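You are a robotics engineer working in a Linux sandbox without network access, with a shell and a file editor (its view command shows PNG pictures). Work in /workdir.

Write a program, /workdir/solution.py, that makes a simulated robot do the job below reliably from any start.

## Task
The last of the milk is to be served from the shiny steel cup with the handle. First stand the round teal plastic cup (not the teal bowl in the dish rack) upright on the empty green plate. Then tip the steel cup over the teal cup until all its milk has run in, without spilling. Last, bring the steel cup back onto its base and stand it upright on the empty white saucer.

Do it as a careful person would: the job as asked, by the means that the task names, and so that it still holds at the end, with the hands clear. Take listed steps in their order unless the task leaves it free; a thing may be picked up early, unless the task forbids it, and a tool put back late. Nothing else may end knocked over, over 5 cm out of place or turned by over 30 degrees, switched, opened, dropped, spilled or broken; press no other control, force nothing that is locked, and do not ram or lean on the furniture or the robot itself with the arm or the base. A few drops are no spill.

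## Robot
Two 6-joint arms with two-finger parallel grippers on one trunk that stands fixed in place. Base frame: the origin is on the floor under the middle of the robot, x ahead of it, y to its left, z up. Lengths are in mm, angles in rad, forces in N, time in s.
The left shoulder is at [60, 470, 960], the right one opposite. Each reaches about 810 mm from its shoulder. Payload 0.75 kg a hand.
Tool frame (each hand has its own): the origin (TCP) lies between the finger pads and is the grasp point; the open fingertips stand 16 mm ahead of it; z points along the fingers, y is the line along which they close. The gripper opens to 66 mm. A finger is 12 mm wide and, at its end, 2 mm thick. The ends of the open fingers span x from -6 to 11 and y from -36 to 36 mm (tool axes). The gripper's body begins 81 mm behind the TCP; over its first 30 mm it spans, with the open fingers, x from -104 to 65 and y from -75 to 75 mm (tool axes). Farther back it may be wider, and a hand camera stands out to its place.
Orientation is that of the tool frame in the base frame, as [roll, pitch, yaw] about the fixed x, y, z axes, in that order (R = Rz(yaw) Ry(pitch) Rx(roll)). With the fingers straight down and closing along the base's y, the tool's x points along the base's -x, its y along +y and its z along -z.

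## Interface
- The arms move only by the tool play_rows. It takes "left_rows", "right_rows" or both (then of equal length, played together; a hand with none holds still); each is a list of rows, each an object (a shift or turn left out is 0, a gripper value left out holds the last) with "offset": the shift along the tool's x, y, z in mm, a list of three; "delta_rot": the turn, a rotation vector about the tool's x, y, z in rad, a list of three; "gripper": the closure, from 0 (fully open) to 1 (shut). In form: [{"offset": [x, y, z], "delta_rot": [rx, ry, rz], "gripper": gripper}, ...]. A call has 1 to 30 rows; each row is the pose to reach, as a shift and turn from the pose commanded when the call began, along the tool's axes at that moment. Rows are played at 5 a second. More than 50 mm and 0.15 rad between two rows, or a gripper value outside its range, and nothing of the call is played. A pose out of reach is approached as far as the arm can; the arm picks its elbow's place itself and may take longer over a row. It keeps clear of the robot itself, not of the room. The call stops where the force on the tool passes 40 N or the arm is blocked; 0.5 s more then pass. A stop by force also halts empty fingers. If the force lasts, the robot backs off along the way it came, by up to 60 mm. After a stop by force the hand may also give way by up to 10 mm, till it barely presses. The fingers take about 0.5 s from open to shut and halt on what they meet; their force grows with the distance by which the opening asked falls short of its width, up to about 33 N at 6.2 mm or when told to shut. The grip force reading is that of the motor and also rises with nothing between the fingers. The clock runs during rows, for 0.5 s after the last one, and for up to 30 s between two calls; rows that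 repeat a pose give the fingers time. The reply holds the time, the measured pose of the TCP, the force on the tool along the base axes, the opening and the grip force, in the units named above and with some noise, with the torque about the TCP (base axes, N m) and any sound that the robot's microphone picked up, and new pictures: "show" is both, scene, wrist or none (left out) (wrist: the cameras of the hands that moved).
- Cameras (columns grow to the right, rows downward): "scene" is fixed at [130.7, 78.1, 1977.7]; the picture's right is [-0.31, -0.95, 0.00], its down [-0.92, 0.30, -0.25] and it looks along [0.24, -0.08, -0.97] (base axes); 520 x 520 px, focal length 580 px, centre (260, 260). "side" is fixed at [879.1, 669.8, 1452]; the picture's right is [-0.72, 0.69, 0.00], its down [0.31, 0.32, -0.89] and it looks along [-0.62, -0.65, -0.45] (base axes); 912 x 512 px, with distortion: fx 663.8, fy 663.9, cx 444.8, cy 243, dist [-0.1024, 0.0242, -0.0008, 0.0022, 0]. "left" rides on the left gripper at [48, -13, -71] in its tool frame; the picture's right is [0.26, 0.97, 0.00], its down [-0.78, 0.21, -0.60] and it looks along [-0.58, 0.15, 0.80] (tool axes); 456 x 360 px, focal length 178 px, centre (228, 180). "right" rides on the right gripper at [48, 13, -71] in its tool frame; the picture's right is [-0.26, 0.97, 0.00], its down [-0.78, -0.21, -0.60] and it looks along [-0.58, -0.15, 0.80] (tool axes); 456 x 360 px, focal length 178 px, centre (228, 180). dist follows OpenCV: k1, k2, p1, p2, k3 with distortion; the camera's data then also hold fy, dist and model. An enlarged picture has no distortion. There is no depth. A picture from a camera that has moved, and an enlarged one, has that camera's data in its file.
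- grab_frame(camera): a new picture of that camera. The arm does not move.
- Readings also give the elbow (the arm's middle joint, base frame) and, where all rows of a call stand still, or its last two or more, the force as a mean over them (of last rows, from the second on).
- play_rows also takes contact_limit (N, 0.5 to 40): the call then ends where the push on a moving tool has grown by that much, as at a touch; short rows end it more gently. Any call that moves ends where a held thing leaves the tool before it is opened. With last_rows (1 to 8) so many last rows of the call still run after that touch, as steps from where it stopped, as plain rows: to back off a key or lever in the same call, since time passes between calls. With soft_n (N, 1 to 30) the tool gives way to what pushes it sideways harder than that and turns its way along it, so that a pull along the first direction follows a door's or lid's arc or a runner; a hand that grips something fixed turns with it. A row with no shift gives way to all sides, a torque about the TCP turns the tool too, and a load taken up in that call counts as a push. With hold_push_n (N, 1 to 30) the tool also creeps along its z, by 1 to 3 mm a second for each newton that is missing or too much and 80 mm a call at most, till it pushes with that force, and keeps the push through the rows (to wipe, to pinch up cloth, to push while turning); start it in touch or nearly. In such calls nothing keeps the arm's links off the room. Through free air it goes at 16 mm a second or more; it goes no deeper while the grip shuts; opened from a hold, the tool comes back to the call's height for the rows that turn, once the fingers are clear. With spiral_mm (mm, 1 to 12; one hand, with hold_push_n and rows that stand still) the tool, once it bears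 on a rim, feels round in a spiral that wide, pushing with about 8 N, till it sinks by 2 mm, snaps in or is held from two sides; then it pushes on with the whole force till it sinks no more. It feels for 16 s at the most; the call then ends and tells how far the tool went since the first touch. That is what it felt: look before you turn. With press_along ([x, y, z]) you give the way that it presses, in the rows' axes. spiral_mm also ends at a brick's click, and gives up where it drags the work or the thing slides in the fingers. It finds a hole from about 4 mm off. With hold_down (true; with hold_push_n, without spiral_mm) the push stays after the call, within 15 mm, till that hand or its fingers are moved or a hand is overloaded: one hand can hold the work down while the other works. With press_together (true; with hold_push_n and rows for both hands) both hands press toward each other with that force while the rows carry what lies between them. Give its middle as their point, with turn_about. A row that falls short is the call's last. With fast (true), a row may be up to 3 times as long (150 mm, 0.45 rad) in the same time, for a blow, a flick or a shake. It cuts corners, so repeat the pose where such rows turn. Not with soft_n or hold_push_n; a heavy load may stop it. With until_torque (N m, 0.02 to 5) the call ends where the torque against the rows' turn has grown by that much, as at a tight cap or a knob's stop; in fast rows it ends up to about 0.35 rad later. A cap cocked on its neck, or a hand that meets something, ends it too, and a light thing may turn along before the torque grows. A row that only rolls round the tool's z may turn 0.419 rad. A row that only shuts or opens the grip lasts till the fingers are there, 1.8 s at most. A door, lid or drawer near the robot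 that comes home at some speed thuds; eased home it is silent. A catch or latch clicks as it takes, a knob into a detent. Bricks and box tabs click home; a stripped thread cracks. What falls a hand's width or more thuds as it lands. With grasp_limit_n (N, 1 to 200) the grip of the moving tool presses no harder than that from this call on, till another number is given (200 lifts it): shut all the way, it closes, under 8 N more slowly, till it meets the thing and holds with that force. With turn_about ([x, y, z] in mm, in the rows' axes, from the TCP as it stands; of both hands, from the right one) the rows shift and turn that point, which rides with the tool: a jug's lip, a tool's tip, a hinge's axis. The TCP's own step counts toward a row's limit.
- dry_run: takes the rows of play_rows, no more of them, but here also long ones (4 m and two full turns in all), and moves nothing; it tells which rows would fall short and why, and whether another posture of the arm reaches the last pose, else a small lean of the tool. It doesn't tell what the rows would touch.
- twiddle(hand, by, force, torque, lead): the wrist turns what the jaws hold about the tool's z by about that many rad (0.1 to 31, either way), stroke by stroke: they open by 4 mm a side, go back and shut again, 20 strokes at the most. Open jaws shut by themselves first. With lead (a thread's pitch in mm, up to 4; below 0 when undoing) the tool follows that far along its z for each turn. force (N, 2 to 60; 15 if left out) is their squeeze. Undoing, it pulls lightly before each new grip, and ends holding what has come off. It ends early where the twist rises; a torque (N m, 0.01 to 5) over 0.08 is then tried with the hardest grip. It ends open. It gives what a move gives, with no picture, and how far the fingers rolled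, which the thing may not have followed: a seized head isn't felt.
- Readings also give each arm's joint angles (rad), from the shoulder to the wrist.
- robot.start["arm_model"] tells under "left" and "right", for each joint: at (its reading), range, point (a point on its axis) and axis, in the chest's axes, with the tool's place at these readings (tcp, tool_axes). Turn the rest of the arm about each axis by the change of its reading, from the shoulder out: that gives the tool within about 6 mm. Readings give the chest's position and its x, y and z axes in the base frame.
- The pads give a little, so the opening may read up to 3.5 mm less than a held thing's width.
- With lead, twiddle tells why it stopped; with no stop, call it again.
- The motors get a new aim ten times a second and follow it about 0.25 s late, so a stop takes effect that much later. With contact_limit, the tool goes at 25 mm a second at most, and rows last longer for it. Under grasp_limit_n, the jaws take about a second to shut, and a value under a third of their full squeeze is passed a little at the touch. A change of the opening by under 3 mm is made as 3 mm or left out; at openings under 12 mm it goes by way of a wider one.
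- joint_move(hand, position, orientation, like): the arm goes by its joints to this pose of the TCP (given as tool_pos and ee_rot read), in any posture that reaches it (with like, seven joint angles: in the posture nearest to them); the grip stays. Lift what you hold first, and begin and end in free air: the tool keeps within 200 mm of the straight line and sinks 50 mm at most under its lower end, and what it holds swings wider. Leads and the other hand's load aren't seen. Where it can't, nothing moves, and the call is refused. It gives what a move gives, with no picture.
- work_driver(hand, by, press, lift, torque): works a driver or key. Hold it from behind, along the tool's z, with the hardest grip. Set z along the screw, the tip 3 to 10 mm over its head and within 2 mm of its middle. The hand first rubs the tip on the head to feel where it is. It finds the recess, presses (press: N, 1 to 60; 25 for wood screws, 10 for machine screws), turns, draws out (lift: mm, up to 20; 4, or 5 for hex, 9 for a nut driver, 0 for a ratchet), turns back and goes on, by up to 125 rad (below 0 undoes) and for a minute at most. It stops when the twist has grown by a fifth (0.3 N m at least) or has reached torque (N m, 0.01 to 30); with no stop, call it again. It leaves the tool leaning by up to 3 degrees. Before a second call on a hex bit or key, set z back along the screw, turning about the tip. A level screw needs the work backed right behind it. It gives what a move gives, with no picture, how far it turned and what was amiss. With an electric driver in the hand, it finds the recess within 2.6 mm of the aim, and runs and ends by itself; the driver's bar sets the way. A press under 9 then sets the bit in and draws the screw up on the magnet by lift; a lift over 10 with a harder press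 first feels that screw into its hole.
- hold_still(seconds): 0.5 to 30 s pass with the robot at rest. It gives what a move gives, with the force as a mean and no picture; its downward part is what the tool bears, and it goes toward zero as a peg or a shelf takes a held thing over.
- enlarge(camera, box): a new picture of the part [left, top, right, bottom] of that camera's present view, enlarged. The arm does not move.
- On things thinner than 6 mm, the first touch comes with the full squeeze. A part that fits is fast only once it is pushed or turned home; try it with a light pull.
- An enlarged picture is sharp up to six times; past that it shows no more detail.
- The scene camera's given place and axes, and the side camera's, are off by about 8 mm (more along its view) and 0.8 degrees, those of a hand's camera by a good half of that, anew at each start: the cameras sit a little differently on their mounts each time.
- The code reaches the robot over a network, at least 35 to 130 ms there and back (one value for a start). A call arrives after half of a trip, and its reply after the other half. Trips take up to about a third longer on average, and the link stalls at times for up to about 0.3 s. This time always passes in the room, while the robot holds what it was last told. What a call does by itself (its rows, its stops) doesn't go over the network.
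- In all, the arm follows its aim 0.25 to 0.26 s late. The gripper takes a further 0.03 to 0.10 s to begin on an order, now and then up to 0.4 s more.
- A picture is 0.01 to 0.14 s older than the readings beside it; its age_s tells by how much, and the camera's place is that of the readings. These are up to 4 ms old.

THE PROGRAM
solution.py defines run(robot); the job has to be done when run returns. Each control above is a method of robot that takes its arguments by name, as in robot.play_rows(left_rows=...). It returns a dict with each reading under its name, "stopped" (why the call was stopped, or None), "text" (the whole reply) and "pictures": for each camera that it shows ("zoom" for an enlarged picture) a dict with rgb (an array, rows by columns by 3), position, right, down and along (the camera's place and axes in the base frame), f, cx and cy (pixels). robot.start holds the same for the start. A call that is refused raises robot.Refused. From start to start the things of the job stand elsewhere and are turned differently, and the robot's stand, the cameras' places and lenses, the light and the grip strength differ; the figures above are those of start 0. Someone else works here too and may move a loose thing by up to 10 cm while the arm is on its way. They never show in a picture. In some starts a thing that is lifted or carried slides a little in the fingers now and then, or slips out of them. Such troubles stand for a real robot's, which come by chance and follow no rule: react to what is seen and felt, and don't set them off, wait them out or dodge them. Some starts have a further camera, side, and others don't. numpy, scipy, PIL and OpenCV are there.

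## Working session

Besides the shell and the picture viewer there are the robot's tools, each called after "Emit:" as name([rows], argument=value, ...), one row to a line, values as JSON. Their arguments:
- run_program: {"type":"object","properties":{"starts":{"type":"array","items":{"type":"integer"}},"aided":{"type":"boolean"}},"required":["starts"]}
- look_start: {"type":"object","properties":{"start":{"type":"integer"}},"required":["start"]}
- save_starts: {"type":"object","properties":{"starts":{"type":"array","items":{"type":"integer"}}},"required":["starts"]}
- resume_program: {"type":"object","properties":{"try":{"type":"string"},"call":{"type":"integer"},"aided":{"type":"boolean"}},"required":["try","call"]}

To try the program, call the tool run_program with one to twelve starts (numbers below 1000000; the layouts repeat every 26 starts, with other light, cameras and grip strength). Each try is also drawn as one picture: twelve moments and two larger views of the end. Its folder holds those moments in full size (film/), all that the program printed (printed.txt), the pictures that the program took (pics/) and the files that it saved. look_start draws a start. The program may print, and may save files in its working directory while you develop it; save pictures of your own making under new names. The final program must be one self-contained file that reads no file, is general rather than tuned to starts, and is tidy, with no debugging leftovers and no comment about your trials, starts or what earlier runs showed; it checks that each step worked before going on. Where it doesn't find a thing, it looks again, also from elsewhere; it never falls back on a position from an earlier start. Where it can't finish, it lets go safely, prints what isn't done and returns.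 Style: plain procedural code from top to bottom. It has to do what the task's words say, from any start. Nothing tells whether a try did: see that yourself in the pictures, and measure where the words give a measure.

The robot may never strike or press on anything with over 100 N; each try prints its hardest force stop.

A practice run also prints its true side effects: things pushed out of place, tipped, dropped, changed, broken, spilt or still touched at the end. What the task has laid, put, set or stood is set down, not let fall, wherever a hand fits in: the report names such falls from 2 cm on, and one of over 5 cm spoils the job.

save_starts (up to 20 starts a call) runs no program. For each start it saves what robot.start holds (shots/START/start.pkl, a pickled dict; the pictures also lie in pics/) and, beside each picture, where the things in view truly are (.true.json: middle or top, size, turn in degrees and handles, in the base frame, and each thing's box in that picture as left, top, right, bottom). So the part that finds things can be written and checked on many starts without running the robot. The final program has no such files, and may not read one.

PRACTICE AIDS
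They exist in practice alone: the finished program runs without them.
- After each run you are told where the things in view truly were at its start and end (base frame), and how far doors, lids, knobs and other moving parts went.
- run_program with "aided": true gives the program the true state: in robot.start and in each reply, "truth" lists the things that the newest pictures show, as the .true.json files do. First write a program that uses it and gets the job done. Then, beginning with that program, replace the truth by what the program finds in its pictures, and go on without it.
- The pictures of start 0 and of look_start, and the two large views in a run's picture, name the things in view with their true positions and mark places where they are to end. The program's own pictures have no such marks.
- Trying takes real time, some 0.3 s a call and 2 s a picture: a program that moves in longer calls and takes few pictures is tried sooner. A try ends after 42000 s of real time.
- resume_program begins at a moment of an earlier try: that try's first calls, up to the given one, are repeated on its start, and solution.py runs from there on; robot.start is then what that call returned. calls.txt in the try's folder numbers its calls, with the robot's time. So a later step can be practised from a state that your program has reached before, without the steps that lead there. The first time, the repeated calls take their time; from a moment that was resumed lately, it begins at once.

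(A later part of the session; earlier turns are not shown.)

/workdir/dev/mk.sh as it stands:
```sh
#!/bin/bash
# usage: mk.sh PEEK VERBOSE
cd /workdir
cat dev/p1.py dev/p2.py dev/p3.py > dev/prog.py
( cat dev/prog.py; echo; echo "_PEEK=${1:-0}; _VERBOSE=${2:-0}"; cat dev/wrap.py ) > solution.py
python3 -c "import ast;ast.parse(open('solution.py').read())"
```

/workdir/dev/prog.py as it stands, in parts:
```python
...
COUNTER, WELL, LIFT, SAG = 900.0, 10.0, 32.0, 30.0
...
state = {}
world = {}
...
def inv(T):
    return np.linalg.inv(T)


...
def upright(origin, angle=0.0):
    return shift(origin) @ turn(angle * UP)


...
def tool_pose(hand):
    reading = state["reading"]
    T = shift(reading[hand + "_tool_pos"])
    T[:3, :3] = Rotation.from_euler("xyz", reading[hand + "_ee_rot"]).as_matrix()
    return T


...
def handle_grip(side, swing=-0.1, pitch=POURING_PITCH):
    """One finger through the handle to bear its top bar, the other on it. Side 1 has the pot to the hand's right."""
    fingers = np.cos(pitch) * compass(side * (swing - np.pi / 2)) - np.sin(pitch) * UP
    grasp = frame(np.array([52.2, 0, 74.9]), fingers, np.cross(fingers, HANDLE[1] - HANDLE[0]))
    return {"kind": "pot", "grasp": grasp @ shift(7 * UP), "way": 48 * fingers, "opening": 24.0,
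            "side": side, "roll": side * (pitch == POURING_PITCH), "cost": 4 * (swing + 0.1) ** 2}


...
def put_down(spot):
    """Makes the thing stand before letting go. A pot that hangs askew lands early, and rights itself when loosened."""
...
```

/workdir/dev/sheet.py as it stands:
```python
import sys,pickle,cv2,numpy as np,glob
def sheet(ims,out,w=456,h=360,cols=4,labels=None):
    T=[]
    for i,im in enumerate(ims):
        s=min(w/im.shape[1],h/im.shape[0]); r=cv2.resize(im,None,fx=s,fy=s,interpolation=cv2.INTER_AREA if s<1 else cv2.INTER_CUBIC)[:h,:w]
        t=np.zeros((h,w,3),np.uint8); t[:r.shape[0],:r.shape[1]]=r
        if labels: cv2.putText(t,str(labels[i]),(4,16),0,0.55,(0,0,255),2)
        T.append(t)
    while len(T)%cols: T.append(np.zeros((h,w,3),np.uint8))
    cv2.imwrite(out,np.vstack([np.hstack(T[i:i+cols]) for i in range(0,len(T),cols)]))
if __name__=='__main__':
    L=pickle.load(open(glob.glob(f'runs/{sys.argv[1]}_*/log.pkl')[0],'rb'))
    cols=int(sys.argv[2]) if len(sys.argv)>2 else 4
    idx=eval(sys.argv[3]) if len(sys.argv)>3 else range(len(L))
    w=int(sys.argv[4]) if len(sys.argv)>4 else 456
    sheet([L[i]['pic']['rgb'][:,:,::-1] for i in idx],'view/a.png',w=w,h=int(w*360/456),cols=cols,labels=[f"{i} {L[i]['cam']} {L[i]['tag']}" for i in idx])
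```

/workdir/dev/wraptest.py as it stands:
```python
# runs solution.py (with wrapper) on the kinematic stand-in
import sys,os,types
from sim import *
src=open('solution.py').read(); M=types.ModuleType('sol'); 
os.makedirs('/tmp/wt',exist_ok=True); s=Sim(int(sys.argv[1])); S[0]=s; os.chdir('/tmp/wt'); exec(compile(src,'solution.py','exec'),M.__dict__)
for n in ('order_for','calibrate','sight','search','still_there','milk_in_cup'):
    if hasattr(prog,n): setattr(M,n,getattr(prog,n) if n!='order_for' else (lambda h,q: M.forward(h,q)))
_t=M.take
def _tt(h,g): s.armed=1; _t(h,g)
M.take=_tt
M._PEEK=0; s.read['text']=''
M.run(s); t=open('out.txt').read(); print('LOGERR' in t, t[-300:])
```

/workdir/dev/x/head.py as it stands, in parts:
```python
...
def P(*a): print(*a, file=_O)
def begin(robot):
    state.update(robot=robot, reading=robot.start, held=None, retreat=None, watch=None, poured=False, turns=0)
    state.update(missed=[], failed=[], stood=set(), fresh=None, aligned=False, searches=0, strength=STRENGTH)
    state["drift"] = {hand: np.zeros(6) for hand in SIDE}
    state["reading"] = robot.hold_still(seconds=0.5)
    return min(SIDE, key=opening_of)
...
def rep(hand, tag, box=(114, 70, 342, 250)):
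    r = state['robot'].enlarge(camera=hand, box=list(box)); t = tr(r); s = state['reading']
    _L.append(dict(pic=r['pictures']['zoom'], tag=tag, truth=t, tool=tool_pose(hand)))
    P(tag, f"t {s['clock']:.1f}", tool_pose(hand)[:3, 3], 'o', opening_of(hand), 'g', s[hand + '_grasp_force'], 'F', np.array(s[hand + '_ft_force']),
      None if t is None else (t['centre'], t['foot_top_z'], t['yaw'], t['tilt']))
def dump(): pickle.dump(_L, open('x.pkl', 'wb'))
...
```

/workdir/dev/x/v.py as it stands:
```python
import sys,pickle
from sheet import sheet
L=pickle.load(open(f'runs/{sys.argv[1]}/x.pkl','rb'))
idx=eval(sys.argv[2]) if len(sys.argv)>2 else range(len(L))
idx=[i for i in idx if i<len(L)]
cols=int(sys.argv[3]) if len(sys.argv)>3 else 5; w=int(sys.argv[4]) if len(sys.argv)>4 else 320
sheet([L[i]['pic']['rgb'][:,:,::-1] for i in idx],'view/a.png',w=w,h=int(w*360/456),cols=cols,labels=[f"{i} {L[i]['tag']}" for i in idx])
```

```bash
cd /workdir && export OMP_NUM_THREADS=1 PYTHONPATH=$PYTHONPATH:dev && head -30 runs/051_start129/out.txt | cut -c1-170; grep -n "find scene\|take \|grasp off" runs/051_start129/out.txt | sed -n 1,22p | cut -c1-170
```

```text
[   0.0 c0] calibrate right
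[   7.0 c4]   -> [ 51.9  12.4 -67.7]
[   7.0 c4] calibrate left
[  11.1 c8]   -> [ 49.5 -10.  -67.6]
[  11.1 c8] clear_hands 
[  11.1 c10]   #0 search scene plate 0.97 [ 361.3 -252.   895.6] yaw 0 lean [-0.1  0.5] moved [ 1.  -0.1 -4.4] true [ 371. -252.] foot 900.0 yaw -7 tilt 0
[  11.1 c10] overlook 
[  15.5 c12]   #1 align_scene right plate 0.94 [ 369.9 -257.3  892.1] yaw 0 lean [-1.9  1.2] moved [10.4 -4.6 -7.9] true [ 371. -252.] foot 900.0 yaw -7 tilt 0
[  19.4 c14]   #2 still_there scene plate 0.97 [ 360.7 -252.3  898.1] yaw 0 lean [-0.3  1. ] moved [ 1.3  0.4 -6.9] true [ 371. -252.] foot 900.0 yaw -7 tilt 0
[  19.4 c16]   #3 search scene saucer 0.92 [368.6 206.4 899. ] yaw -0 lean [-0.4  0.7] moved [ 0.9 -1.2 -1. ] true [366. 210.] foot 900.0 yaw 103 tilt 0
[  19.4 c18]   #4 search scene cup 0.90 [ 650.1 -196.6  894.2] yaw -0 lean [0.2 0.6] moved [ 3.1  0.9 -5.8] true [ 651. -190.] foot 900.0 yaw 169 tilt 0
[  19.4 c20]   #5 search scene pot 0.31 [863.5 243.4 901.9] yaw 125 lean [0.6 1.8] moved [-4.4 -3.8  1.9] true [531.4  45. ] foot 900.0 yaw -30 tilt 0
[  19.4 c21]   #6 search scene pot 0.65 [536.1  43.1 891. ] yaw -31 lean [0.9 0.2] moved [ 4.4  1.1 -9. ] true [531.4  45. ] foot 900.0 yaw -30 tilt 0
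[  19.4 c21] take right cup side=0 q=[ 29.5  38.5  59.1  -2.1  50.7 -17.5]
[  19.4 c21] overlook 
[  28.7 c23]   #7 closer_look right cup 0.77 [ 650.6 -192.   893.6] yaw -62 lean [ 0.2 -0.1] moved [ 5.2  5.9 -6.4] true [ 651. -190.] foot 900.0 yaw 169 tilt 0
[  30.8 c25]   #8 closer_look right cup 0.78 [ 653.4 -192.6  896.9] yaw -63 lean [ 0.1 -0.1] moved [ 2.9 -0.6  3.3] true [ 651. -190.] foot 900.0 yaw 169 tilt 0
[  34.0 c28]   #9 closer_look right cup 0.72 [ 653.6 -193.3  897.2] yaw -63 lean [-0.2  0.2] moved [ 0.2 -0.7  0.3] true [ 651. -190.] foot 900.0 yaw 169 tilt 0
[  39.7 c31]    shut 5.6
[  39.7 c32]   #10 peek taken true [ 656. -187.] foot 896.0 yaw 177 tilt 5 | held [ 653.8 -193.1  897.2] yaw -1 lean [-0.  0.]
[  39.7 c33]   -> opening 5.6 level -2.8 grasp off [ 3.3 -0.6  4.6]
[  39.7 c33] stand_on plate
[  39.7 c33] carry [ 367.3 -256.1  949.2] yaw 10 lean [0. 0.]
[  47.3 c36]   #12 peek carried true [ 369. -247.] foot 949.0 yaw -173 tilt 6 | held [ 368.5 -256.1  950.3] yaw 10 lean [ 0.2 -0.9]
[  47.3 c36]   -> [ 368.5 -256.1  950.3] yaw 10 lean [ 0.2 -0.9] opening 5.6
[  47.3 c36] post_watch 
[  52.0 c37]   -> left [ 361.7  -90.1 1069.4] q=[-52.   35.5  48.4 -37.1  62.9  52.3]
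[  52.0 c37] guide 
[  52.0 c38]   #13 guide left cup 0.86 [ 367.8 -246.7  953. ] yaw -44 lean [-3.1 -4.1] moved [ 0.2 10.2  0.6] true [ 368. -248.] foot 949.0 yaw -173 tilt 6
[  52.0 c39]   #14 guide left plate 0.96 [ 370.1 -251.   892.9] yaw -0 lean [ 1.1 -0.8] moved [ 2.8  5.1 -7.1] true [ 371. -252.] foot 900.0 yaw -7 tilt 0
14:[  19.4 c21] take right cup side=0 q=[ 29.5  38.5  59.1  -2.1  50.7 -17.5]
21:[  39.7 c33]   -> opening 5.6 level -2.8 grasp off [ 3.3 -0.6  4.6]
42:[  74.8 c56]   #20 find scene plate 0.99 [ 369.5 -255.2  893.5] yaw 0 lean [0.2 0.3] moved [ 2.2  0.9 -6.5] true [ 371. -252.] foot 900.0 yaw -7 tilt 0
43:[  74.8 c57]   #21 find scene saucer 0.92 [368.7 207.  898. ] yaw -0 lean [-0.3  0.9] moved [ 1.3  3.3 -2. ] true [366. 210.] foot 900.0 yaw 103 tilt 0
44:[  74.8 c58]   #22 find scene cup 0.95 [ 369.7 -257.4  918.6] yaw 16 lean [0.1 0.2] moved [-3.   3.4  8.6] true [ 374. -252.] foot 909.0 yaw -173 tilt 0
45:[  74.8 c59]   #23 find scene pot 0.68 [543.6  50.1 866.3] yaw -29 lean [0.5 0.9] moved [ 12.3  11.6 -33.7] true [531.4  45. ] foot 900.0 yaw -30 tilt 0
46:[  74.8 c59] take right pot side=-1 q=[  38.6   46.4   50.5   30.4   34.1 -122.2]
53:[  98.3 c72]   -> opening 5.2 level -5.3 grasp off [ 0.1 -1.8 -0.5]
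63:[ 124.2 c91]   #32 find scene plate 0.99 [ 369.5 -255.2  893.5] yaw 0 lean [0.2 0.3] moved [ 2.2  0.8 -6.5] true [ 371. -252.] foot 900.0 yaw -7 tilt 0
64:[ 124.2 c92]   #33 find scene saucer 0.92 [368.7 206.9 898.1] yaw -0 lean [-0.3  0.9] moved [ 1.4  3.2 -1.9] true [366. 210.] foot 900.0 yaw 103 tilt 0
65:[ 124.2 c93]   #34 find scene cup 0.96 [ 369.9 -257.9  918.4] yaw 22 lean [0.  0.2] moved [-2.6 -1.4  8.4] true [ 374. -252.] foot 909.0 yaw -173 tilt 0
66:[ 124.2 c94]   #35 find scene pot 0.67 [531.1  37.3 890.4] yaw -80 lean [1.  0.3] moved [-2.7  1.4 -9.6] true [526.6  38.7] foot 900.0 yaw -79 tilt 0
67:[ 124.2 c94] take right pot side=-1 q=[  51.2   34.8   81.9 -100.5   27.3   34.1]
78:[ 156.5 c115]   #43 find scene plate 0.99 [ 369.5 -255.2  893.5] yaw 0 lean [0.2 0.3] moved [ 2.2  0.8 -6.5] true [ 371. -252.] foot 900.0 yaw -7 tilt 0
79:[ 156.5 c116]   #44 find scene saucer 0.92 [369.  207.5 896.9] yaw -0 lean [-0.1  0.8] moved [ 1.6  3.8 -3.1] true [366. 210.] foot 900.0 yaw 103 tilt 0
80:[ 156.5 c117]   #45 find scene cup 0.97 [ 371.7 -256.3  910.6] yaw 28 lean [ 0.3 -0.5] moved [-0.9  0.7  0.6] true [ 374. -252.] foot 909.0 yaw -173 tilt 0
81:[ 156.5 c118]   #46 find scene pot 0.66 [531.4  37.3 889.8] yaw -81 lean [0.8 0.3] moved [  5.3   4.8 -10.2] true [526.6  38.7] foot 900.0 yaw -79 tilt 0
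82:[ 156.5 c118] take right pot side=-1 q=[ 55.4  40.3  71.8 -85.   44.6  20. ]
90:[ 176.7 c132]   -> opening 4.9 level 0.3 grasp off [-0.3  0.3 -0.4]
178:[ 348.0 c270]   #78 find scene plate 0.97 [ 369.2 -255.4  893.3] yaw 0 lean [0.1 0.3] moved [ 1.9  0.6 -6.7] true [ 371. -252.] foot 900.0 yaw -6 tilt 0
179:[ 348.0 c271]   #79 find scene saucer 0.92 [368.7 207.  898. ] yaw -0 lean [-0.3  0.8] moved [ 1.3  3.2 -2. ] true [366. 210.] foot 900.0 yaw 103 tilt 0
180:[ 348.0 c272]   #80 find scene cup 0.81 [ 366.2 -259.   933.3] yaw 76 lean [-1.2 -0.7] moved [-6.7 -3.1 23.3] true [ 373. -253.] foot 909.0 yaw -173 tilt 0
```

```bash
cd /workdir && export OMP_NUM_THREADS=1 PYTHONPATH=$PYTHONPATH:dev && cat > dev/x/x17.py <<'EOF'

def run(robot):
    hand = begin(robot); world.clear(); state['area'] = []
    state['drift'][hand] = np.array([0., 1, 1, -1, -1, 1])
    world.update(plate=upright([369.5, -255, 900]), saucer=upright([368.7, 207, 900]), cup=upright([371, -256, 910]), pot=upright([527.6, -107.5, 900], np.radians(-128)))
    state['poured'] = True
    g = handle_grip(-1)
    thing = upright([528.5, -152.2, 962.9], np.radians(-140))
    state['held'] = dict(g, hand=hand, grasp=inv(thing) @ tool_pose(hand), level=0.3, width=4.9, aloft=True, sag=SAG)
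    rep(hand, 'start')
    for name in ('lower', 'let_go', 'open_to'):
        def mk(f, name):
            def w(*a, **k):
                r = f(*a, **k); rep(hand, name + str([x for x in a if np.isscalar(x)])); return r
            return w
        globals()[name] = mk(globals()[name], name)
    try: put_down(upright([527.6, -152.5, 900.3], np.radians(-140)))
    except Trouble as t: P('trouble', t)
    rep(hand, 'end'); dump()
EOF
dev/mk.sh 1 0; cat dev/prog.py dev/x/head.py dev/x/x17.py > solution.py
```

```text
(no output)
```

Emit:
resume_program(try="051_start129", call=192, aided=true)

```text
start 129: the program ran to its end; ended at 315 s after 62 calls; force stops 0; side effects: none; picture: runs/053_start129/film.png
truly, at the start (base frame, mm): plastic cup middle [651.0, -190.0, 925.0], turned 169.0 degrees; bread plate middle [371.0, -252.0, 911.0], turned -7.0 degrees; milk pot middle [547.0, 36.0, 942.0], turned 150.0 degrees; saucer middle [366.0, 210.0, 911.0], turned 103.0 degrees; pestle middle [620.0, 580.0, 970.0], turned -90.0 degrees; strawberry middle [625.0, 413.0, 917.0], turned -91.0 degrees; fruit dish middle [640.0, 410.0, 921.0], turned -90.0 degrees
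truly, at the end (base frame, mm): plastic cup middle [374.0, -252.0, 934.0], turned -173.0 degrees; bread plate middle [371.0, -252.0, 911.0], turned -7.0 degrees; milk pot middle [514.0, -180.0, 942.0], turned 7.0 degrees; saucer middle [366.0, 210.0, 911.0], turned 103.0 degrees; pestle middle [620.0, 580.0, 970.0], turned -90.0 degrees; strawberry middle [625.0, 413.0, 917.0], turned -91.0 degrees; fruit dish middle [640.0, 410.0, 921.0], turned -90.0 degrees; wiping cloth middle [564.0, 250.0, 901.0], its own corners [[516.0, 351.0, 901.0], [514.0, 152.0, 901.0], [519.0, 150.0, 903.0], [517.0, 349.0, 904.0]], 53% lying open; strawberry middle [657.0, 410.0, 920.0], turned -90.0 degrees
```

```bash
cd /workdir && cat runs/053_start129/out.txt | cut -c1-200; python3 dev/x/v.py 053_start129 "[0,1,2,3,4,5,6,7,8]" 3 400 2>&1 | tail -2
```

```text
start t 268.6 [ 492.  -190.4 1035.6] o 5.2 g 32.9 F [16.6 21.8 -5.4] ([510.0, -184.0, 999.0], [935.0, 1063.0], 7.0, 19)
lower[] t 291.8 [ 491.9 -196.   983.5] o 5.6 g 33.9 F [ -9.2 -11.8   5.3] ([514.0, -183.0, 949.0], [897.0, 1001.0], 10.0, 8)
open_to['right', 17] t 293.0 [ 490.7 -195.9  980.2] o 17.5 g 0.1 F [-6.8 -9.8  2.7] ([512.0, -185.0, 942.0], [900.0, 985.0], 9.0, 0)
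open_to['right', 0] t 295.5 [ 493.6 -191.8  980.7] o 8.8 g 33.0 F [ -8.1 -15.5   3.9] ([516.0, -183.0, 945.0], [899.0, 990.0], 10.0, 2)
lower[] t 302.0 [ 493.6 -193.3  977.2] o 9.1 g 33.0 F [-3.  -6.2 15.7] ([516.0, -182.0, 942.0], [900.0, 985.0], 11.0, 0)
open_to['right', 17] t 303.2 [ 491.8 -192.3  972.6] o 19.2 g 7.7 F [ -7.2 -13.7  12.9] ([516.0, -182.0, 943.0], [900.0, 985.0], 11.0, 0)
open_to['right', 26] t 307.0 [ 487.  -185.2  979.1] o 26.2 g 0.0 F [-4.2 -5.3 -0.7] ([514.0, -180.0, 942.0], [900.0, 985.0], 7.0, 0)
open_to['right', 0] t 310.9 [ 465.2 -156.7  993.4] o 0.0 g 24.4 F [ -8.2 -13.    0.4] ([514.0, -180.0, 942.0], [900.0, 985.0], 7.0, 0)
open_to['right', 66] t 314.8 [ 457.5 -156.  1033.2] o 65.8 g 0.0 F [-0.6  0.3  0. ] ([514.0, -180.0, 942.0], [900.0, 985.0], 7.0, 0)
let_go[] t 314.8 [ 457.5 -156.  1033.2] o 65.8 g 0.0 F [-0.6  0.3  0. ] ([514.0, -180.0, 942.0], [900.0, 985.0], 7.0, 0)
end t 314.8 [ 457.5 -156.  1033.2] o 65.8 g 0.0 F [-0.6  0.3  0. ] ([514.0, -180.0, 942.0], [900.0, 985.0], 7.0, 0)
    from sheet import sheet
ModuleNotFoundError: No module named 'sheet'
```

```bash
cd /workdir && export OMP_NUM_THREADS=1 PYTHONPATH=$PYTHONPATH:dev && dev/mk.sh 1 0 && python3 dev/wraptest.py 3 2>&1 | tail -3
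```

```text
[   0.0 c93] PRINT Done: the milk is in the teal cup on the green plate, and the steel cup stands on the saucer.
[   0.0 c93] end; pictures 0
```

Emit:
run_program(starts=[155,152,154,136,149,131,134,137,139,142,143,145], aided=true)

```text
start 155: the program ran to its end; ended at 930 s after 607 calls; force stops 1, the hardest at 40 N; side effects: milk pot tipped; spilled 29 ml or g; spilled 6 ml, which were soaked up; something was spilt; picture: runs/054_start155/film.png
truly, at the start (base frame, mm): plastic cup middle [651.0, -190.0, 925.0], turned 169.0 degrees; bread plate middle [371.0, -252.0, 911.0], turned -7.0 degrees; milk pot middle [547.0, 36.0, 942.0], turned 150.0 degrees; saucer middle [366.0, 210.0, 911.0], turned 103.0 degrees; pestle middle [620.0, 580.0, 970.0], turned -90.0 degrees; strawberry middle [625.0, 414.0, 917.0], turned -91.0 degrees; fruit dish middle [640.0, 410.0, 921.0], turned -90.0 degrees; wiping cloth middle [564.0, 250.0, 901.0], its own corners [[516.0, 351.0, 901.0], [514.0, 153.0, 901.0], [519.0, 150.0, 903.0], [517.0, 349.0, 904.0]], 53% lying open
truly, at the end (base frame, mm): plastic cup middle [376.0, -253.0, 934.0], turned -145.0 degrees; bread plate middle [371.0, -252.0, 911.0], turned -7.0 degrees; milk pot middle [601.0, -38.0, 932.0], turned 150.0 degrees; saucer middle [366.0, 210.0, 911.0], turned 103.0 degrees; pestle middle [620.0, 580.0, 970.0], turned -90.0 degrees; strawberry middle [625.0, 414.0, 917.0], turned -91.0 degrees; fruit dish middle [640.0, 410.0, 921.0], turned -90.0 degrees; wiping cloth middle [564.0, 250.0, 901.0], its own corners [[516.0, 351.0, 901.0], [514.0, 153.0, 901.0], [519.0, 150.0, 903.0], [517.0, 349.0, 903.0]], 53% lying open; strawberry middle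 [657.0, 410.0, 920.0], turned -90.0 degrees
truly, parts that move: cutlery unit top drawer slides from 0 (shut) to 576 (open) mm: 0 at the start, 0 to 0 on the way, 0 at the end; blender dial turns from 0 (shut) to 120 (open) degrees: 0 at the start, 0 to 0 on the way, 0 at the end
Trying again, because the teal cup is not where it was
Trying again, because the right arm was stopped: stopped in row 2 (right hand): the force on the tool passed its limit at 40 N (the readings are from after the stop); the commanded pose is now the measured one
Trying again, because the steel cup has slid in the fingers
Trying again, because the right arm was stopped: stopped in row 2 (right hand): the held thing left the tool; the commanded pose is now the measured one
Trying again, because the steel cup is not to be seen standing on the counter
Trying again, because the steel cup is not to be seen standing on the counter
Trying again, because the steel cup is not to be seen standing on the counter
Trying again, because the steel cup is not where it was
Trying again, because the steel cup is not where it was
Trying again, because the steel cup is not where it was
Trying again, because the steel cup is not where it was
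Trying again, because the steel cup is not where it was
Trying again, because the steel cup is not to be seen standing on the counter
Trying again, because the steel cup is not where it was
Trying again, because the steel cup is not where it was
Not done: the milk is not poured; the steel cup does not stand on the saucer

start 152: the program ran to its end; ended at 445 s after 318 calls; force stops 0; side effects: none; picture: runs/054_start152/film.png
truly, at the start (base frame, mm): plastic cup middle [642.0, -126.0, 925.0], turned -164.0 degrees; bread plate middle [440.0, -105.0, 911.0], turned 30.0 degrees; milk pot middle [597.0, 123.0, 942.0], turned -127.0 degrees; saucer middle [327.0, 133.0, 911.0], turned 171.0 degrees; wiping cloth middle [564.0, 350.0, 901.0], its own corners [[516.0, 451.0, 901.0], [514.0, 252.0, 901.0], [519.0, 250.0, 903.0], [517.0, 449.0, 904.0]], 53% lying open; strawberry middle [625.0, 513.0, 917.0], turned -91.0 degrees; fruit dish middle [640.0, 510.0, 921.0], turned -90.0 degrees; pestle middle [620.0, 680.0, 970.0], turned -90.0 degrees
truly, at the end (base frame, mm): plastic cup middle [455.0, -131.0, 934.0], turned -148.0 degrees; bread plate middle [440.0, -105.0, 911.0], turned 30.0 degrees; milk pot middle [312.0, 130.0, 951.0], turned 19.0 degrees; saucer middle [327.0, 133.0, 911.0], turned 171.0 degrees; wiping cloth middle [564.0, 350.0, 901.0], its own corners [[516.0, 451.0, 901.0], [514.0, 252.0, 901.0], [519.0, 250.0, 903.0], [517.0, 449.0, 904.0]], 53% lying open; strawberry middle [625.0, 513.0, 917.0], turned -91.0 degrees; fruit dish middle [640.0, 510.0, 921.0], turned -90.0 degrees; pestle middle [620.0, 680.0, 970.0], turned -90.0 degrees; strawberry middle [657.0, 510.0, 920.0], turned -90.0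 degrees; milk jug middle [657.0, 340.0, 960.0], turned 0.0 degrees
truly, parts that move: blender dial turns from 0 (shut) to 120 (open) degrees: 0 at the start, 0 to 0 on the way, 0 at the end
Trying again, because the steel cup stands too far away to be lifted
Trying again, because the steel cup is not seen in the hand
Done: the milk is in the teal cup on the green plate, and the steel cup stands on the saucer.

start 154: the program ran to its end; ended at 273 s after 189 calls; force stops 0; side effects: none; picture: runs/054_start154/film.png
truly, at the start (base frame, mm): plastic cup middle [597.0, -23.0, 925.0], turned 28.0 degrees; bread plate middle [386.0, -52.0, 911.0], turned -101.0 degrees; milk pot middle [585.0, 190.0, 942.0], turned -161.0 degrees; saucer middle [315.0, 226.0, 911.0], turned -23.0 degrees; balm tin middle [445.0, 66.0, 1589.0], turned -90.0 degrees
truly, at the end (base frame, mm): plastic cup middle [388.0, -49.0, 934.0], turned 47.0 degrees; bread plate middle [386.0, -52.0, 911.0], turned -101.0 degrees; milk pot middle [305.0, 230.0, 951.0], turned -43.0 degrees; saucer middle [315.0, 226.0, 911.0], turned -23.0 degrees; wiping cloth middle [564.0, 400.0, 901.0], its own corners [[516.0, 501.0, 901.0], [514.0, 303.0, 901.0], [519.0, 300.0, 903.0], [517.0, 499.0, 904.0]], 53% lying open; fruit dish middle [640.0, 560.0, 921.0], turned -90.0 degrees; milk jug middle [657.0, 390.0, 960.0], turned 0.0 degrees
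truly, parts that move: cutlery unit top drawer slides from 0 (shut) to 576 (open) mm: 0 at the start, 0 to 0 on the way, 0 at the end
Done: the milk is in the teal cup on the green plate, and the steel cup stands on the saucer.

start 136: the program ran to its end; ended at 220 s after 148 calls; force stops 0; side effects: none; picture: runs/054_start136/film.png
truly, at the start (base frame, mm): plastic cup middle [614.0, -17.0, 925.0], turned 148.0 degrees; bread plate middle [348.0, -22.0, 911.0], turned 73.0 degrees; milk pot middle [519.0, 192.0, 942.0], turned -91.0 degrees; saucer middle [322.0, 193.0, 911.0], turned -108.0 degrees
truly, at the end (base frame, mm): plastic cup middle [348.0, -15.0, 934.0], turned -161.0 degrees; bread plate middle [348.0, -22.0, 911.0], turned 73.0 degrees; milk pot middle [318.0, 205.0, 951.0], turned -68.0 degrees; saucer middle [322.0, 193.0, 911.0], turned -108.0 degrees; wiping cloth middle [564.0, 450.0, 901.0], its own corners [[516.0, 551.0, 901.0], [514.0, 353.0, 901.0], [519.0, 350.0, 903.0], [517.0, 549.0, 904.0]], 53% lying open; milk jug middle [657.0, 440.0, 960.0], turned 0.0 degrees; fruit dish middle [640.0, 610.0, 921.0], turned -90.0 degrees
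Done: the milk is in the teal cup on the green plate, and the steel cup stands on the saucer.

start 149: the program ran to its end; ended at 398 s after 287 calls; force stops 0; side effects: none; picture: runs/054_start149/film.png
truly, at the start (base frame, mm): plastic cup middle [634.0, -245.0, 925.0], turned -63.0 degrees; bread plate middle [347.0, -233.0, 911.0], turned 104.0 degrees; milk pot middle [586.0, 36.0, 942.0], turned 153.0 degrees; saucer middle [382.0, 184.0, 911.0], turned -163.0 degrees; pestle middle [620.0, 580.0, 970.0], turned -90.0 degrees; strawberry middle [625.0, 414.0, 917.0], turned -91.0 degrees; fruit dish middle [640.0, 410.0, 921.0], turned -90.0 degrees
truly, at the end (base frame, mm): plastic cup middle [352.0, -234.0, 934.0], turned -50.0 degrees; bread plate middle [347.0, -233.0, 911.0], turned 104.0 degrees; milk pot middle [390.0, 174.0, 951.0], turned 117.0 degrees; saucer middle [382.0, 184.0, 911.0], turned -163.0 degrees; pestle middle [620.0, 580.0, 970.0], turned -90.0 degrees; strawberry middle [625.0, 414.0, 917.0], turned -91.0 degrees; fruit dish middle [640.0, 410.0, 921.0], turned -90.0 degrees; wiping cloth middle [564.0, 250.0, 901.0], its own corners [[516.0, 351.0, 901.0], [514.0, 153.0, 901.0], [519.0, 150.0, 903.0], [517.0, 349.0, 904.0]], 53% lying open; strawberry middle [657.0, 410.0, 920.0], turned -90.0 degrees
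truly, parts that move: blender dial turns from 0 (shut) to 120 (open) degrees: 0 at the start, 0 to 0 on the way, 0 at the end
Trying again, because the right arm does not reach the white saucer
Trying again, because the steel cup does not stand as it did
Trying again, because the right arm does not reach the white saucer
Done: the milk is in the teal cup on the green plate, and the steel cup stands on the saucer.

start 131: the program ran to its end; ended at 291 s after 208 calls; force stops 0; side effects: none; picture: runs/054_start131/film.png
truly, at the start (base frame, mm): plastic cup middle [590.0, -70.0, 925.0], turned -72.0 degrees; bread plate middle [372.0, -92.0, 911.0], turned -61.0 degrees; milk pot middle [584.0, 68.0, 942.0], turned 167.0 degrees; saucer middle [377.0, 281.0, 911.0], turned 7.0 degrees; balm tin middle [445.0, 16.0, 1589.0], turned -90.0 degrees
truly, at the end (base frame, mm): plastic cup middle [372.0, -91.0, 934.0], turned -63.0 degrees; bread plate middle [372.0, -92.0, 911.0], turned -61.0 degrees; milk pot middle [361.0, 285.0, 951.0], turned -37.0 degrees; saucer middle [377.0, 281.0, 911.0], turned 7.0 degrees; wiping cloth middle [564.0, 350.0, 901.0], its own corners [[516.0, 451.0, 901.0], [514.0, 253.0, 901.0], [519.0, 250.0, 903.0], [517.0, 449.0, 904.0]], 53% lying open; strawberry middle [625.0, 514.0, 917.0], turned -91.0 degrees; fruit dish middle [640.0, 510.0, 921.0], turned -90.0 degrees; pestle middle [620.0, 680.0, 970.0], turned -90.0 degrees; milk jug middle [657.0, 340.0, 960.0], turned 0.0 degrees
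Trying again, because the teal cup is not where it was
Done: the milk is in the teal cup on the green plate, and the steel cup stands on the saucer.

start 134: the program ran to its end; ended at 213 s after 156 calls; force stops 0; side effects: none; picture: runs/054_start134/film.png
truly, at the start (base frame, mm): plastic cup middle [612.0, -278.0, 925.0], turned 14.0 degrees; bread plate middle [378.0, -281.0, 911.0], turned 88.0 degrees; milk pot middle [568.0, -36.0, 942.0], turned 22.0 degrees; saucer middle [417.0, 153.0, 911.0], turned -23.0 degrees; pestle middle [620.0, 580.0, 970.0], turned -90.0 degrees; strawberry middle [625.0, 413.0, 917.0], turned -91.0 degrees; balm tin middle [445.0, -84.0, 1589.0], turned -90.0 degrees; balm tin middle [485.0, -133.0, 1589.0], turned -90.0 degrees; fruit dish middle [640.0, 410.0, 921.0], turned -90.0 degrees; wiping cloth middle [564.0, 250.0, 901.0], its own corners [[516.0, 351.0, 901.0], [514.0, 152.0, 901.0], [519.0, 150.0, 903.0], [517.0, 349.0, 904.0]], 53% lying open
truly, at the end (base frame, mm): plastic cup middle [379.0, -271.0, 934.0], turned 32.0 degrees; bread plate middle [378.0, -281.0, 911.0], turned 88.0 degrees; milk pot middle [401.0, 153.0, 951.0], turned 18.0 degrees; saucer middle [417.0, 153.0, 911.0], turned -23.0 degrees; pestle middle [620.0, 580.0, 970.0], turned -90.0 degrees; strawberry middle [625.0, 413.0, 917.0], turned -91.0 degrees; fruit dish middle [640.0, 410.0, 921.0], turned -90.0 degrees; wiping cloth middle [564.0, 250.0, 901.0], its own corners [[516.0, 351.0, 901.0], [514.0, 152.0, 901.0], [519.0, 150.0, 903.0], [517.0, 349.0, 904.0]], 53% lying open; strawberry middle [657.0, 410.0, 920.0], turned -90.0 degrees
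truly, parts that move: blender dial turns from 0 (shut) to 120 (open) degrees: 0 at the start, 0 to 0 on the way, 0 at the end
Done: the milk is in the teal cup on the green plate, and the steel cup stands on the saucer.

start 137: the program ran to its end; ended at 344 s after 244 calls; force stops 0; side effects: none; picture: runs/054_start137/film.png
truly, at the start (base frame, mm): plastic cup middle [652.0, -313.0, 925.0], turned -112.0 degrees; bread plate middle [364.0, -283.0, 911.0], turned 165.0 degrees; milk pot middle [600.0, -149.0, 942.0], turned -127.0 degrees; saucer middle [349.0, 81.0, 911.0], turned 39.0 degrees; pestle middle [620.0, 480.0, 970.0], turned -90.0 degrees; dried chilli middle [560.0, 630.0, 906.0], turned -90.0 degrees; balm tin middle [445.0, -184.0, 1589.0], turned -90.0 degrees; dried chilli middle [595.0, 629.0, 904.0], turned -80.0 degrees; balm tin middle [485.0, -233.0, 1589.0], turned -90.0 degrees
truly, at the end (base frame, mm): plastic cup middle [371.0, -284.0, 934.0], turned -61.0 degrees; bread plate middle [364.0, -283.0, 911.0], turned 165.0 degrees; milk pot middle [333.0, 81.0, 951.0], turned 8.0 degrees; saucer middle [349.0, 81.0, 911.0], turned 39.0 degrees; pestle middle [620.0, 480.0, 970.0], turned -90.0 degrees; dried chilli middle [560.0, 630.0, 906.0], turned -90.0 degrees; dried chilli middle [595.0, 629.0, 904.0], turned -80.0 degrees; strawberry middle [625.0, 314.0, 917.0], turned -91.0 degrees; fruit dish middle [640.0, 310.0, 921.0], turned -90.0 degrees
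Trying again, because the teal cup is not where it was
Done: the milk is in the teal cup on the green plate, and the steel cup stands on the saucer.

start 139: the program ran to its end; ended at 242 s after 164 calls; force stops 0; side effects: none; picture: runs/054_start139/film.png
truly, at the start (base frame, mm): plastic cup middle [674.0, -377.0, 925.0], turned 57.0 degrees; bread plate middle [343.0, -263.0, 911.0], turned 175.0 degrees; milk pot middle [598.0, -198.0, 942.0], turned -15.0 degrees; saucer middle [329.0, 49.0, 911.0], turned 17.0 degrees; pestle middle [620.0, 480.0, 970.0], turned -90.0 degrees; dried chilli middle [560.0, 630.0, 906.0], turned -90.0 degrees; dried chilli middle [595.0, 629.0, 904.0], turned -80.0 degrees
truly, at the end (base frame, mm): plastic cup middle [345.0, -263.0, 934.0], turned 100.0 degrees; bread plate middle [343.0, -263.0, 911.0], turned 175.0 degrees; milk pot middle [311.0, 49.0, 951.0], turned 23.0 degrees; saucer middle [329.0, 49.0, 911.0], turned 17.0 degrees; pestle middle [620.0, 480.0, 970.0], turned -90.0 degrees; dried chilli middle [560.0, 630.0, 906.0], turned -90.0 degrees; dried chilli middle [595.0, 629.0, 904.0], turned -80.0 degrees
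Trying again, because the teal cup is not where it was
Done: the milk is in the teal cup on the green plate, and the steel cup stands on the saucer.

start 142: the program ran to its end; ended at 513 s after 339 calls; force stops 8, the hardest at 41 N; side effects: none; picture: runs/054_start142/film.png
truly, at the start (base frame, mm): plastic cup middle [598.0, -138.0, 925.0], turned -163.0 degrees; bread plate middle [354.0, -82.0, 911.0], turned 108.0 degrees; milk pot middle [513.0, 103.0, 942.0], turned 162.0 degrees; saucer middle [307.0, 143.0, 911.0], turned -10.0 degrees; strawberry middle [625.0, 464.0, 917.0], turned -91.0 degrees; wiping cloth middle [564.0, 300.0, 901.0], its own corners [[516.0, 401.0, 901.0], [514.0, 203.0, 901.0], [519.0, 200.0, 903.0], [517.0, 399.0, 904.0]], 53% lying open; pestle middle [620.0, 630.0, 970.0], turned -90.0 degrees; fruit dish middle [640.0, 460.0, 921.0], turned -90.0 degrees; strawberry middle [657.0, 460.0, 920.0], turned -90.0 degrees
truly, at the end (base frame, mm): plastic cup middle [354.0, -79.0, 934.0], turned -137.0 degrees; bread plate middle [354.0, -82.0, 911.0], turned 108.0 degrees; milk pot middle [308.0, 158.0, 951.0], turned -85.0 degrees; saucer middle [307.0, 143.0, 911.0], turned -10.0 degrees; wiping cloth middle [564.0, 300.0, 901.0], its own corners [[516.0, 401.0, 901.0], [514.0, 203.0, 901.0], [519.0, 200.0, 903.0], [517.0, 399.0, 904.0]], 53% lying open; strawberry middle [625.0, 464.0, 917.0], turned -91.0 degrees; pestle middle [620.0, 630.0, 970.0], turned -90.0 degrees; fruit dish middle [640.0, 460.0, 921.0], turned -90.0 degrees; strawberry middle [657.0, 460.0, 920.0], turned -90.0 degrees
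truly, parts that move: blender dial turns from 0 (shut) to 120 (open) degrees: 0 at the start, 0 to 0 on the way, 0 at the end
Trying again, because the left arm was stopped: stopped in row 8 (left hand): the force on the tool passed its limit at 40 N (the readings are from after the stop); the commanded pose is now the measured one
Trying again, because the left arm was stopped: stopped in row 9 (left hand): the force on the tool passed its limit at 40 N (the readings are from after the stop); the commanded pose is now the measured one
Trying again, because the left arm was stopped: stopped in row 8 (left hand): the force on the tool passed its limit at 40 N (the readings are from after the stop); the commanded pose is now the measured one
Trying again, because the left arm was stopped: stopped in row 9 (left hand): the force on the tool passed its limit at 40 N (the readings are from after the stop); the commanded pose is now the measured one
Trying again, because the left arm was stopped: stopped in row 9 (left hand): the force on the tool passed its limit at 40 N (the readings are from after the stop); the commanded pose is now the measured one
Trying again, because the left arm was stopped: stopped in row 9 (left hand): the force on the tool passed its limit at 40 N (the readings are from after the stop); the commanded pose is now the measured one
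Trying again, because the left arm was stopped: stopped in row 9 (left hand): the force on the tool passed its limit at 40 N (the readings are from after the stop); the commanded pose is now the measured one
Trying again, because the left arm was stopped: stopped in row 5 (left hand): the force on the tool passed its limit at 41 N (the readings are from after the stop); the commanded pose is now the measured one
Done: the milk is in the teal cup on the green plate, and the steel cup stands on the saucer.

start 143: the program ran to its end; ended at 319 s after 224 calls; force stops 0; side effects: none; picture: runs/054_start143/film.png
truly, at the start (base frame, mm): plastic cup middle [461.0, -168.0, 925.0], turned 151.0 degrees; bread plate middle [413.0, 23.0, 911.0], turned 10.0 degrees; milk pot middle [675.0, 179.0, 942.0], turned 165.0 degrees; saucer middle [422.0, 232.0, 911.0], turned -172.0 degrees; wiping cloth middle [614.0, 400.0, 901.0], its own corners [[566.0, 501.0, 901.0], [564.0, 303.0, 901.0], [569.0, 300.0, 903.0], [567.0, 499.0, 904.0]], 53% lying open
truly, at the end (base frame, mm): plastic cup middle [412.0, 22.0, 934.0], turned -176.0 degrees; bread plate middle [413.0, 23.0, 911.0], turned 10.0 degrees; milk pot middle [414.0, 240.0, 951.0], turned -57.0 degrees; saucer middle [422.0, 232.0, 911.0], turned -172.0 degrees; wiping cloth middle [614.0, 400.0, 901.0], its own corners [[566.0, 501.0, 901.0], [564.0, 303.0, 901.0], [569.0, 300.0, 903.0], [567.0, 499.0, 904.0]], 53% lying open
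truly, parts that move: blender dial turns from 0 (shut) to 120 (open) degrees: 0 at the start, 0 to 0 on the way, 0 at the end; cutlery unit top drawer slides from 0 (shut) to 576 (open) mm: 0 at the start, 0 to 0 on the way, 0 at the end
Done: the milk is in the teal cup on the green plate, and the steel cup stands on the saucer.

start 145: the program ran to its end; ended at 251 s after 169 calls; force stops 0; side effects: none; picture: runs/054_start145/film.png
truly, at the start (base frame, mm): plastic cup middle [615.0, -86.0, 925.0], turned 89.0 degrees; bread plate middle [343.0, -60.0, 911.0], turned -5.0 degrees; milk pot middle [533.0, 119.0, 942.0], turned -2.0 degrees; saucer middle [323.0, 237.0, 911.0], turned -94.0 degrees; wiping cloth middle [564.0, 350.0, 901.0], its own corners [[516.0, 451.0, 901.0], [514.0, 253.0, 901.0], [519.0, 250.0, 903.0], [517.0, 449.0, 904.0]], 53% lying open
truly, at the end (base frame, mm): plastic cup middle [344.0, -58.0, 934.0], turned 124.0 degrees; bread plate middle [343.0, -60.0, 911.0], turned -5.0 degrees; milk pot middle [310.0, 240.0, 951.0], turned -35.0 degrees; saucer middle [323.0, 237.0, 911.0], turned -94.0 degrees; wiping cloth middle [564.0, 350.0, 901.0], its own corners [[516.0, 451.0, 901.0], [514.0, 253.0, 901.0], [519.0, 250.0, 903.0], [517.0, 449.0, 904.0]], 53% lying open; strawberry middle [625.0, 514.0, 917.0], turned -91.0 degrees; fruit dish middle [640.0, 510.0, 921.0], turned -90.0 degrees; strawberry middle [657.0, 510.0, 920.0], turned -90.0 degrees; pestle middle [620.0, 680.0, 970.0], turned -90.0 degrees; milk jug middle [657.0, 340.0, 960.0], turned 0.0 degrees
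Trying again, because the teal cup is not where it was
Done: the milk is in the teal cup on the green plate, and the steel cup stands on the saucer.
```

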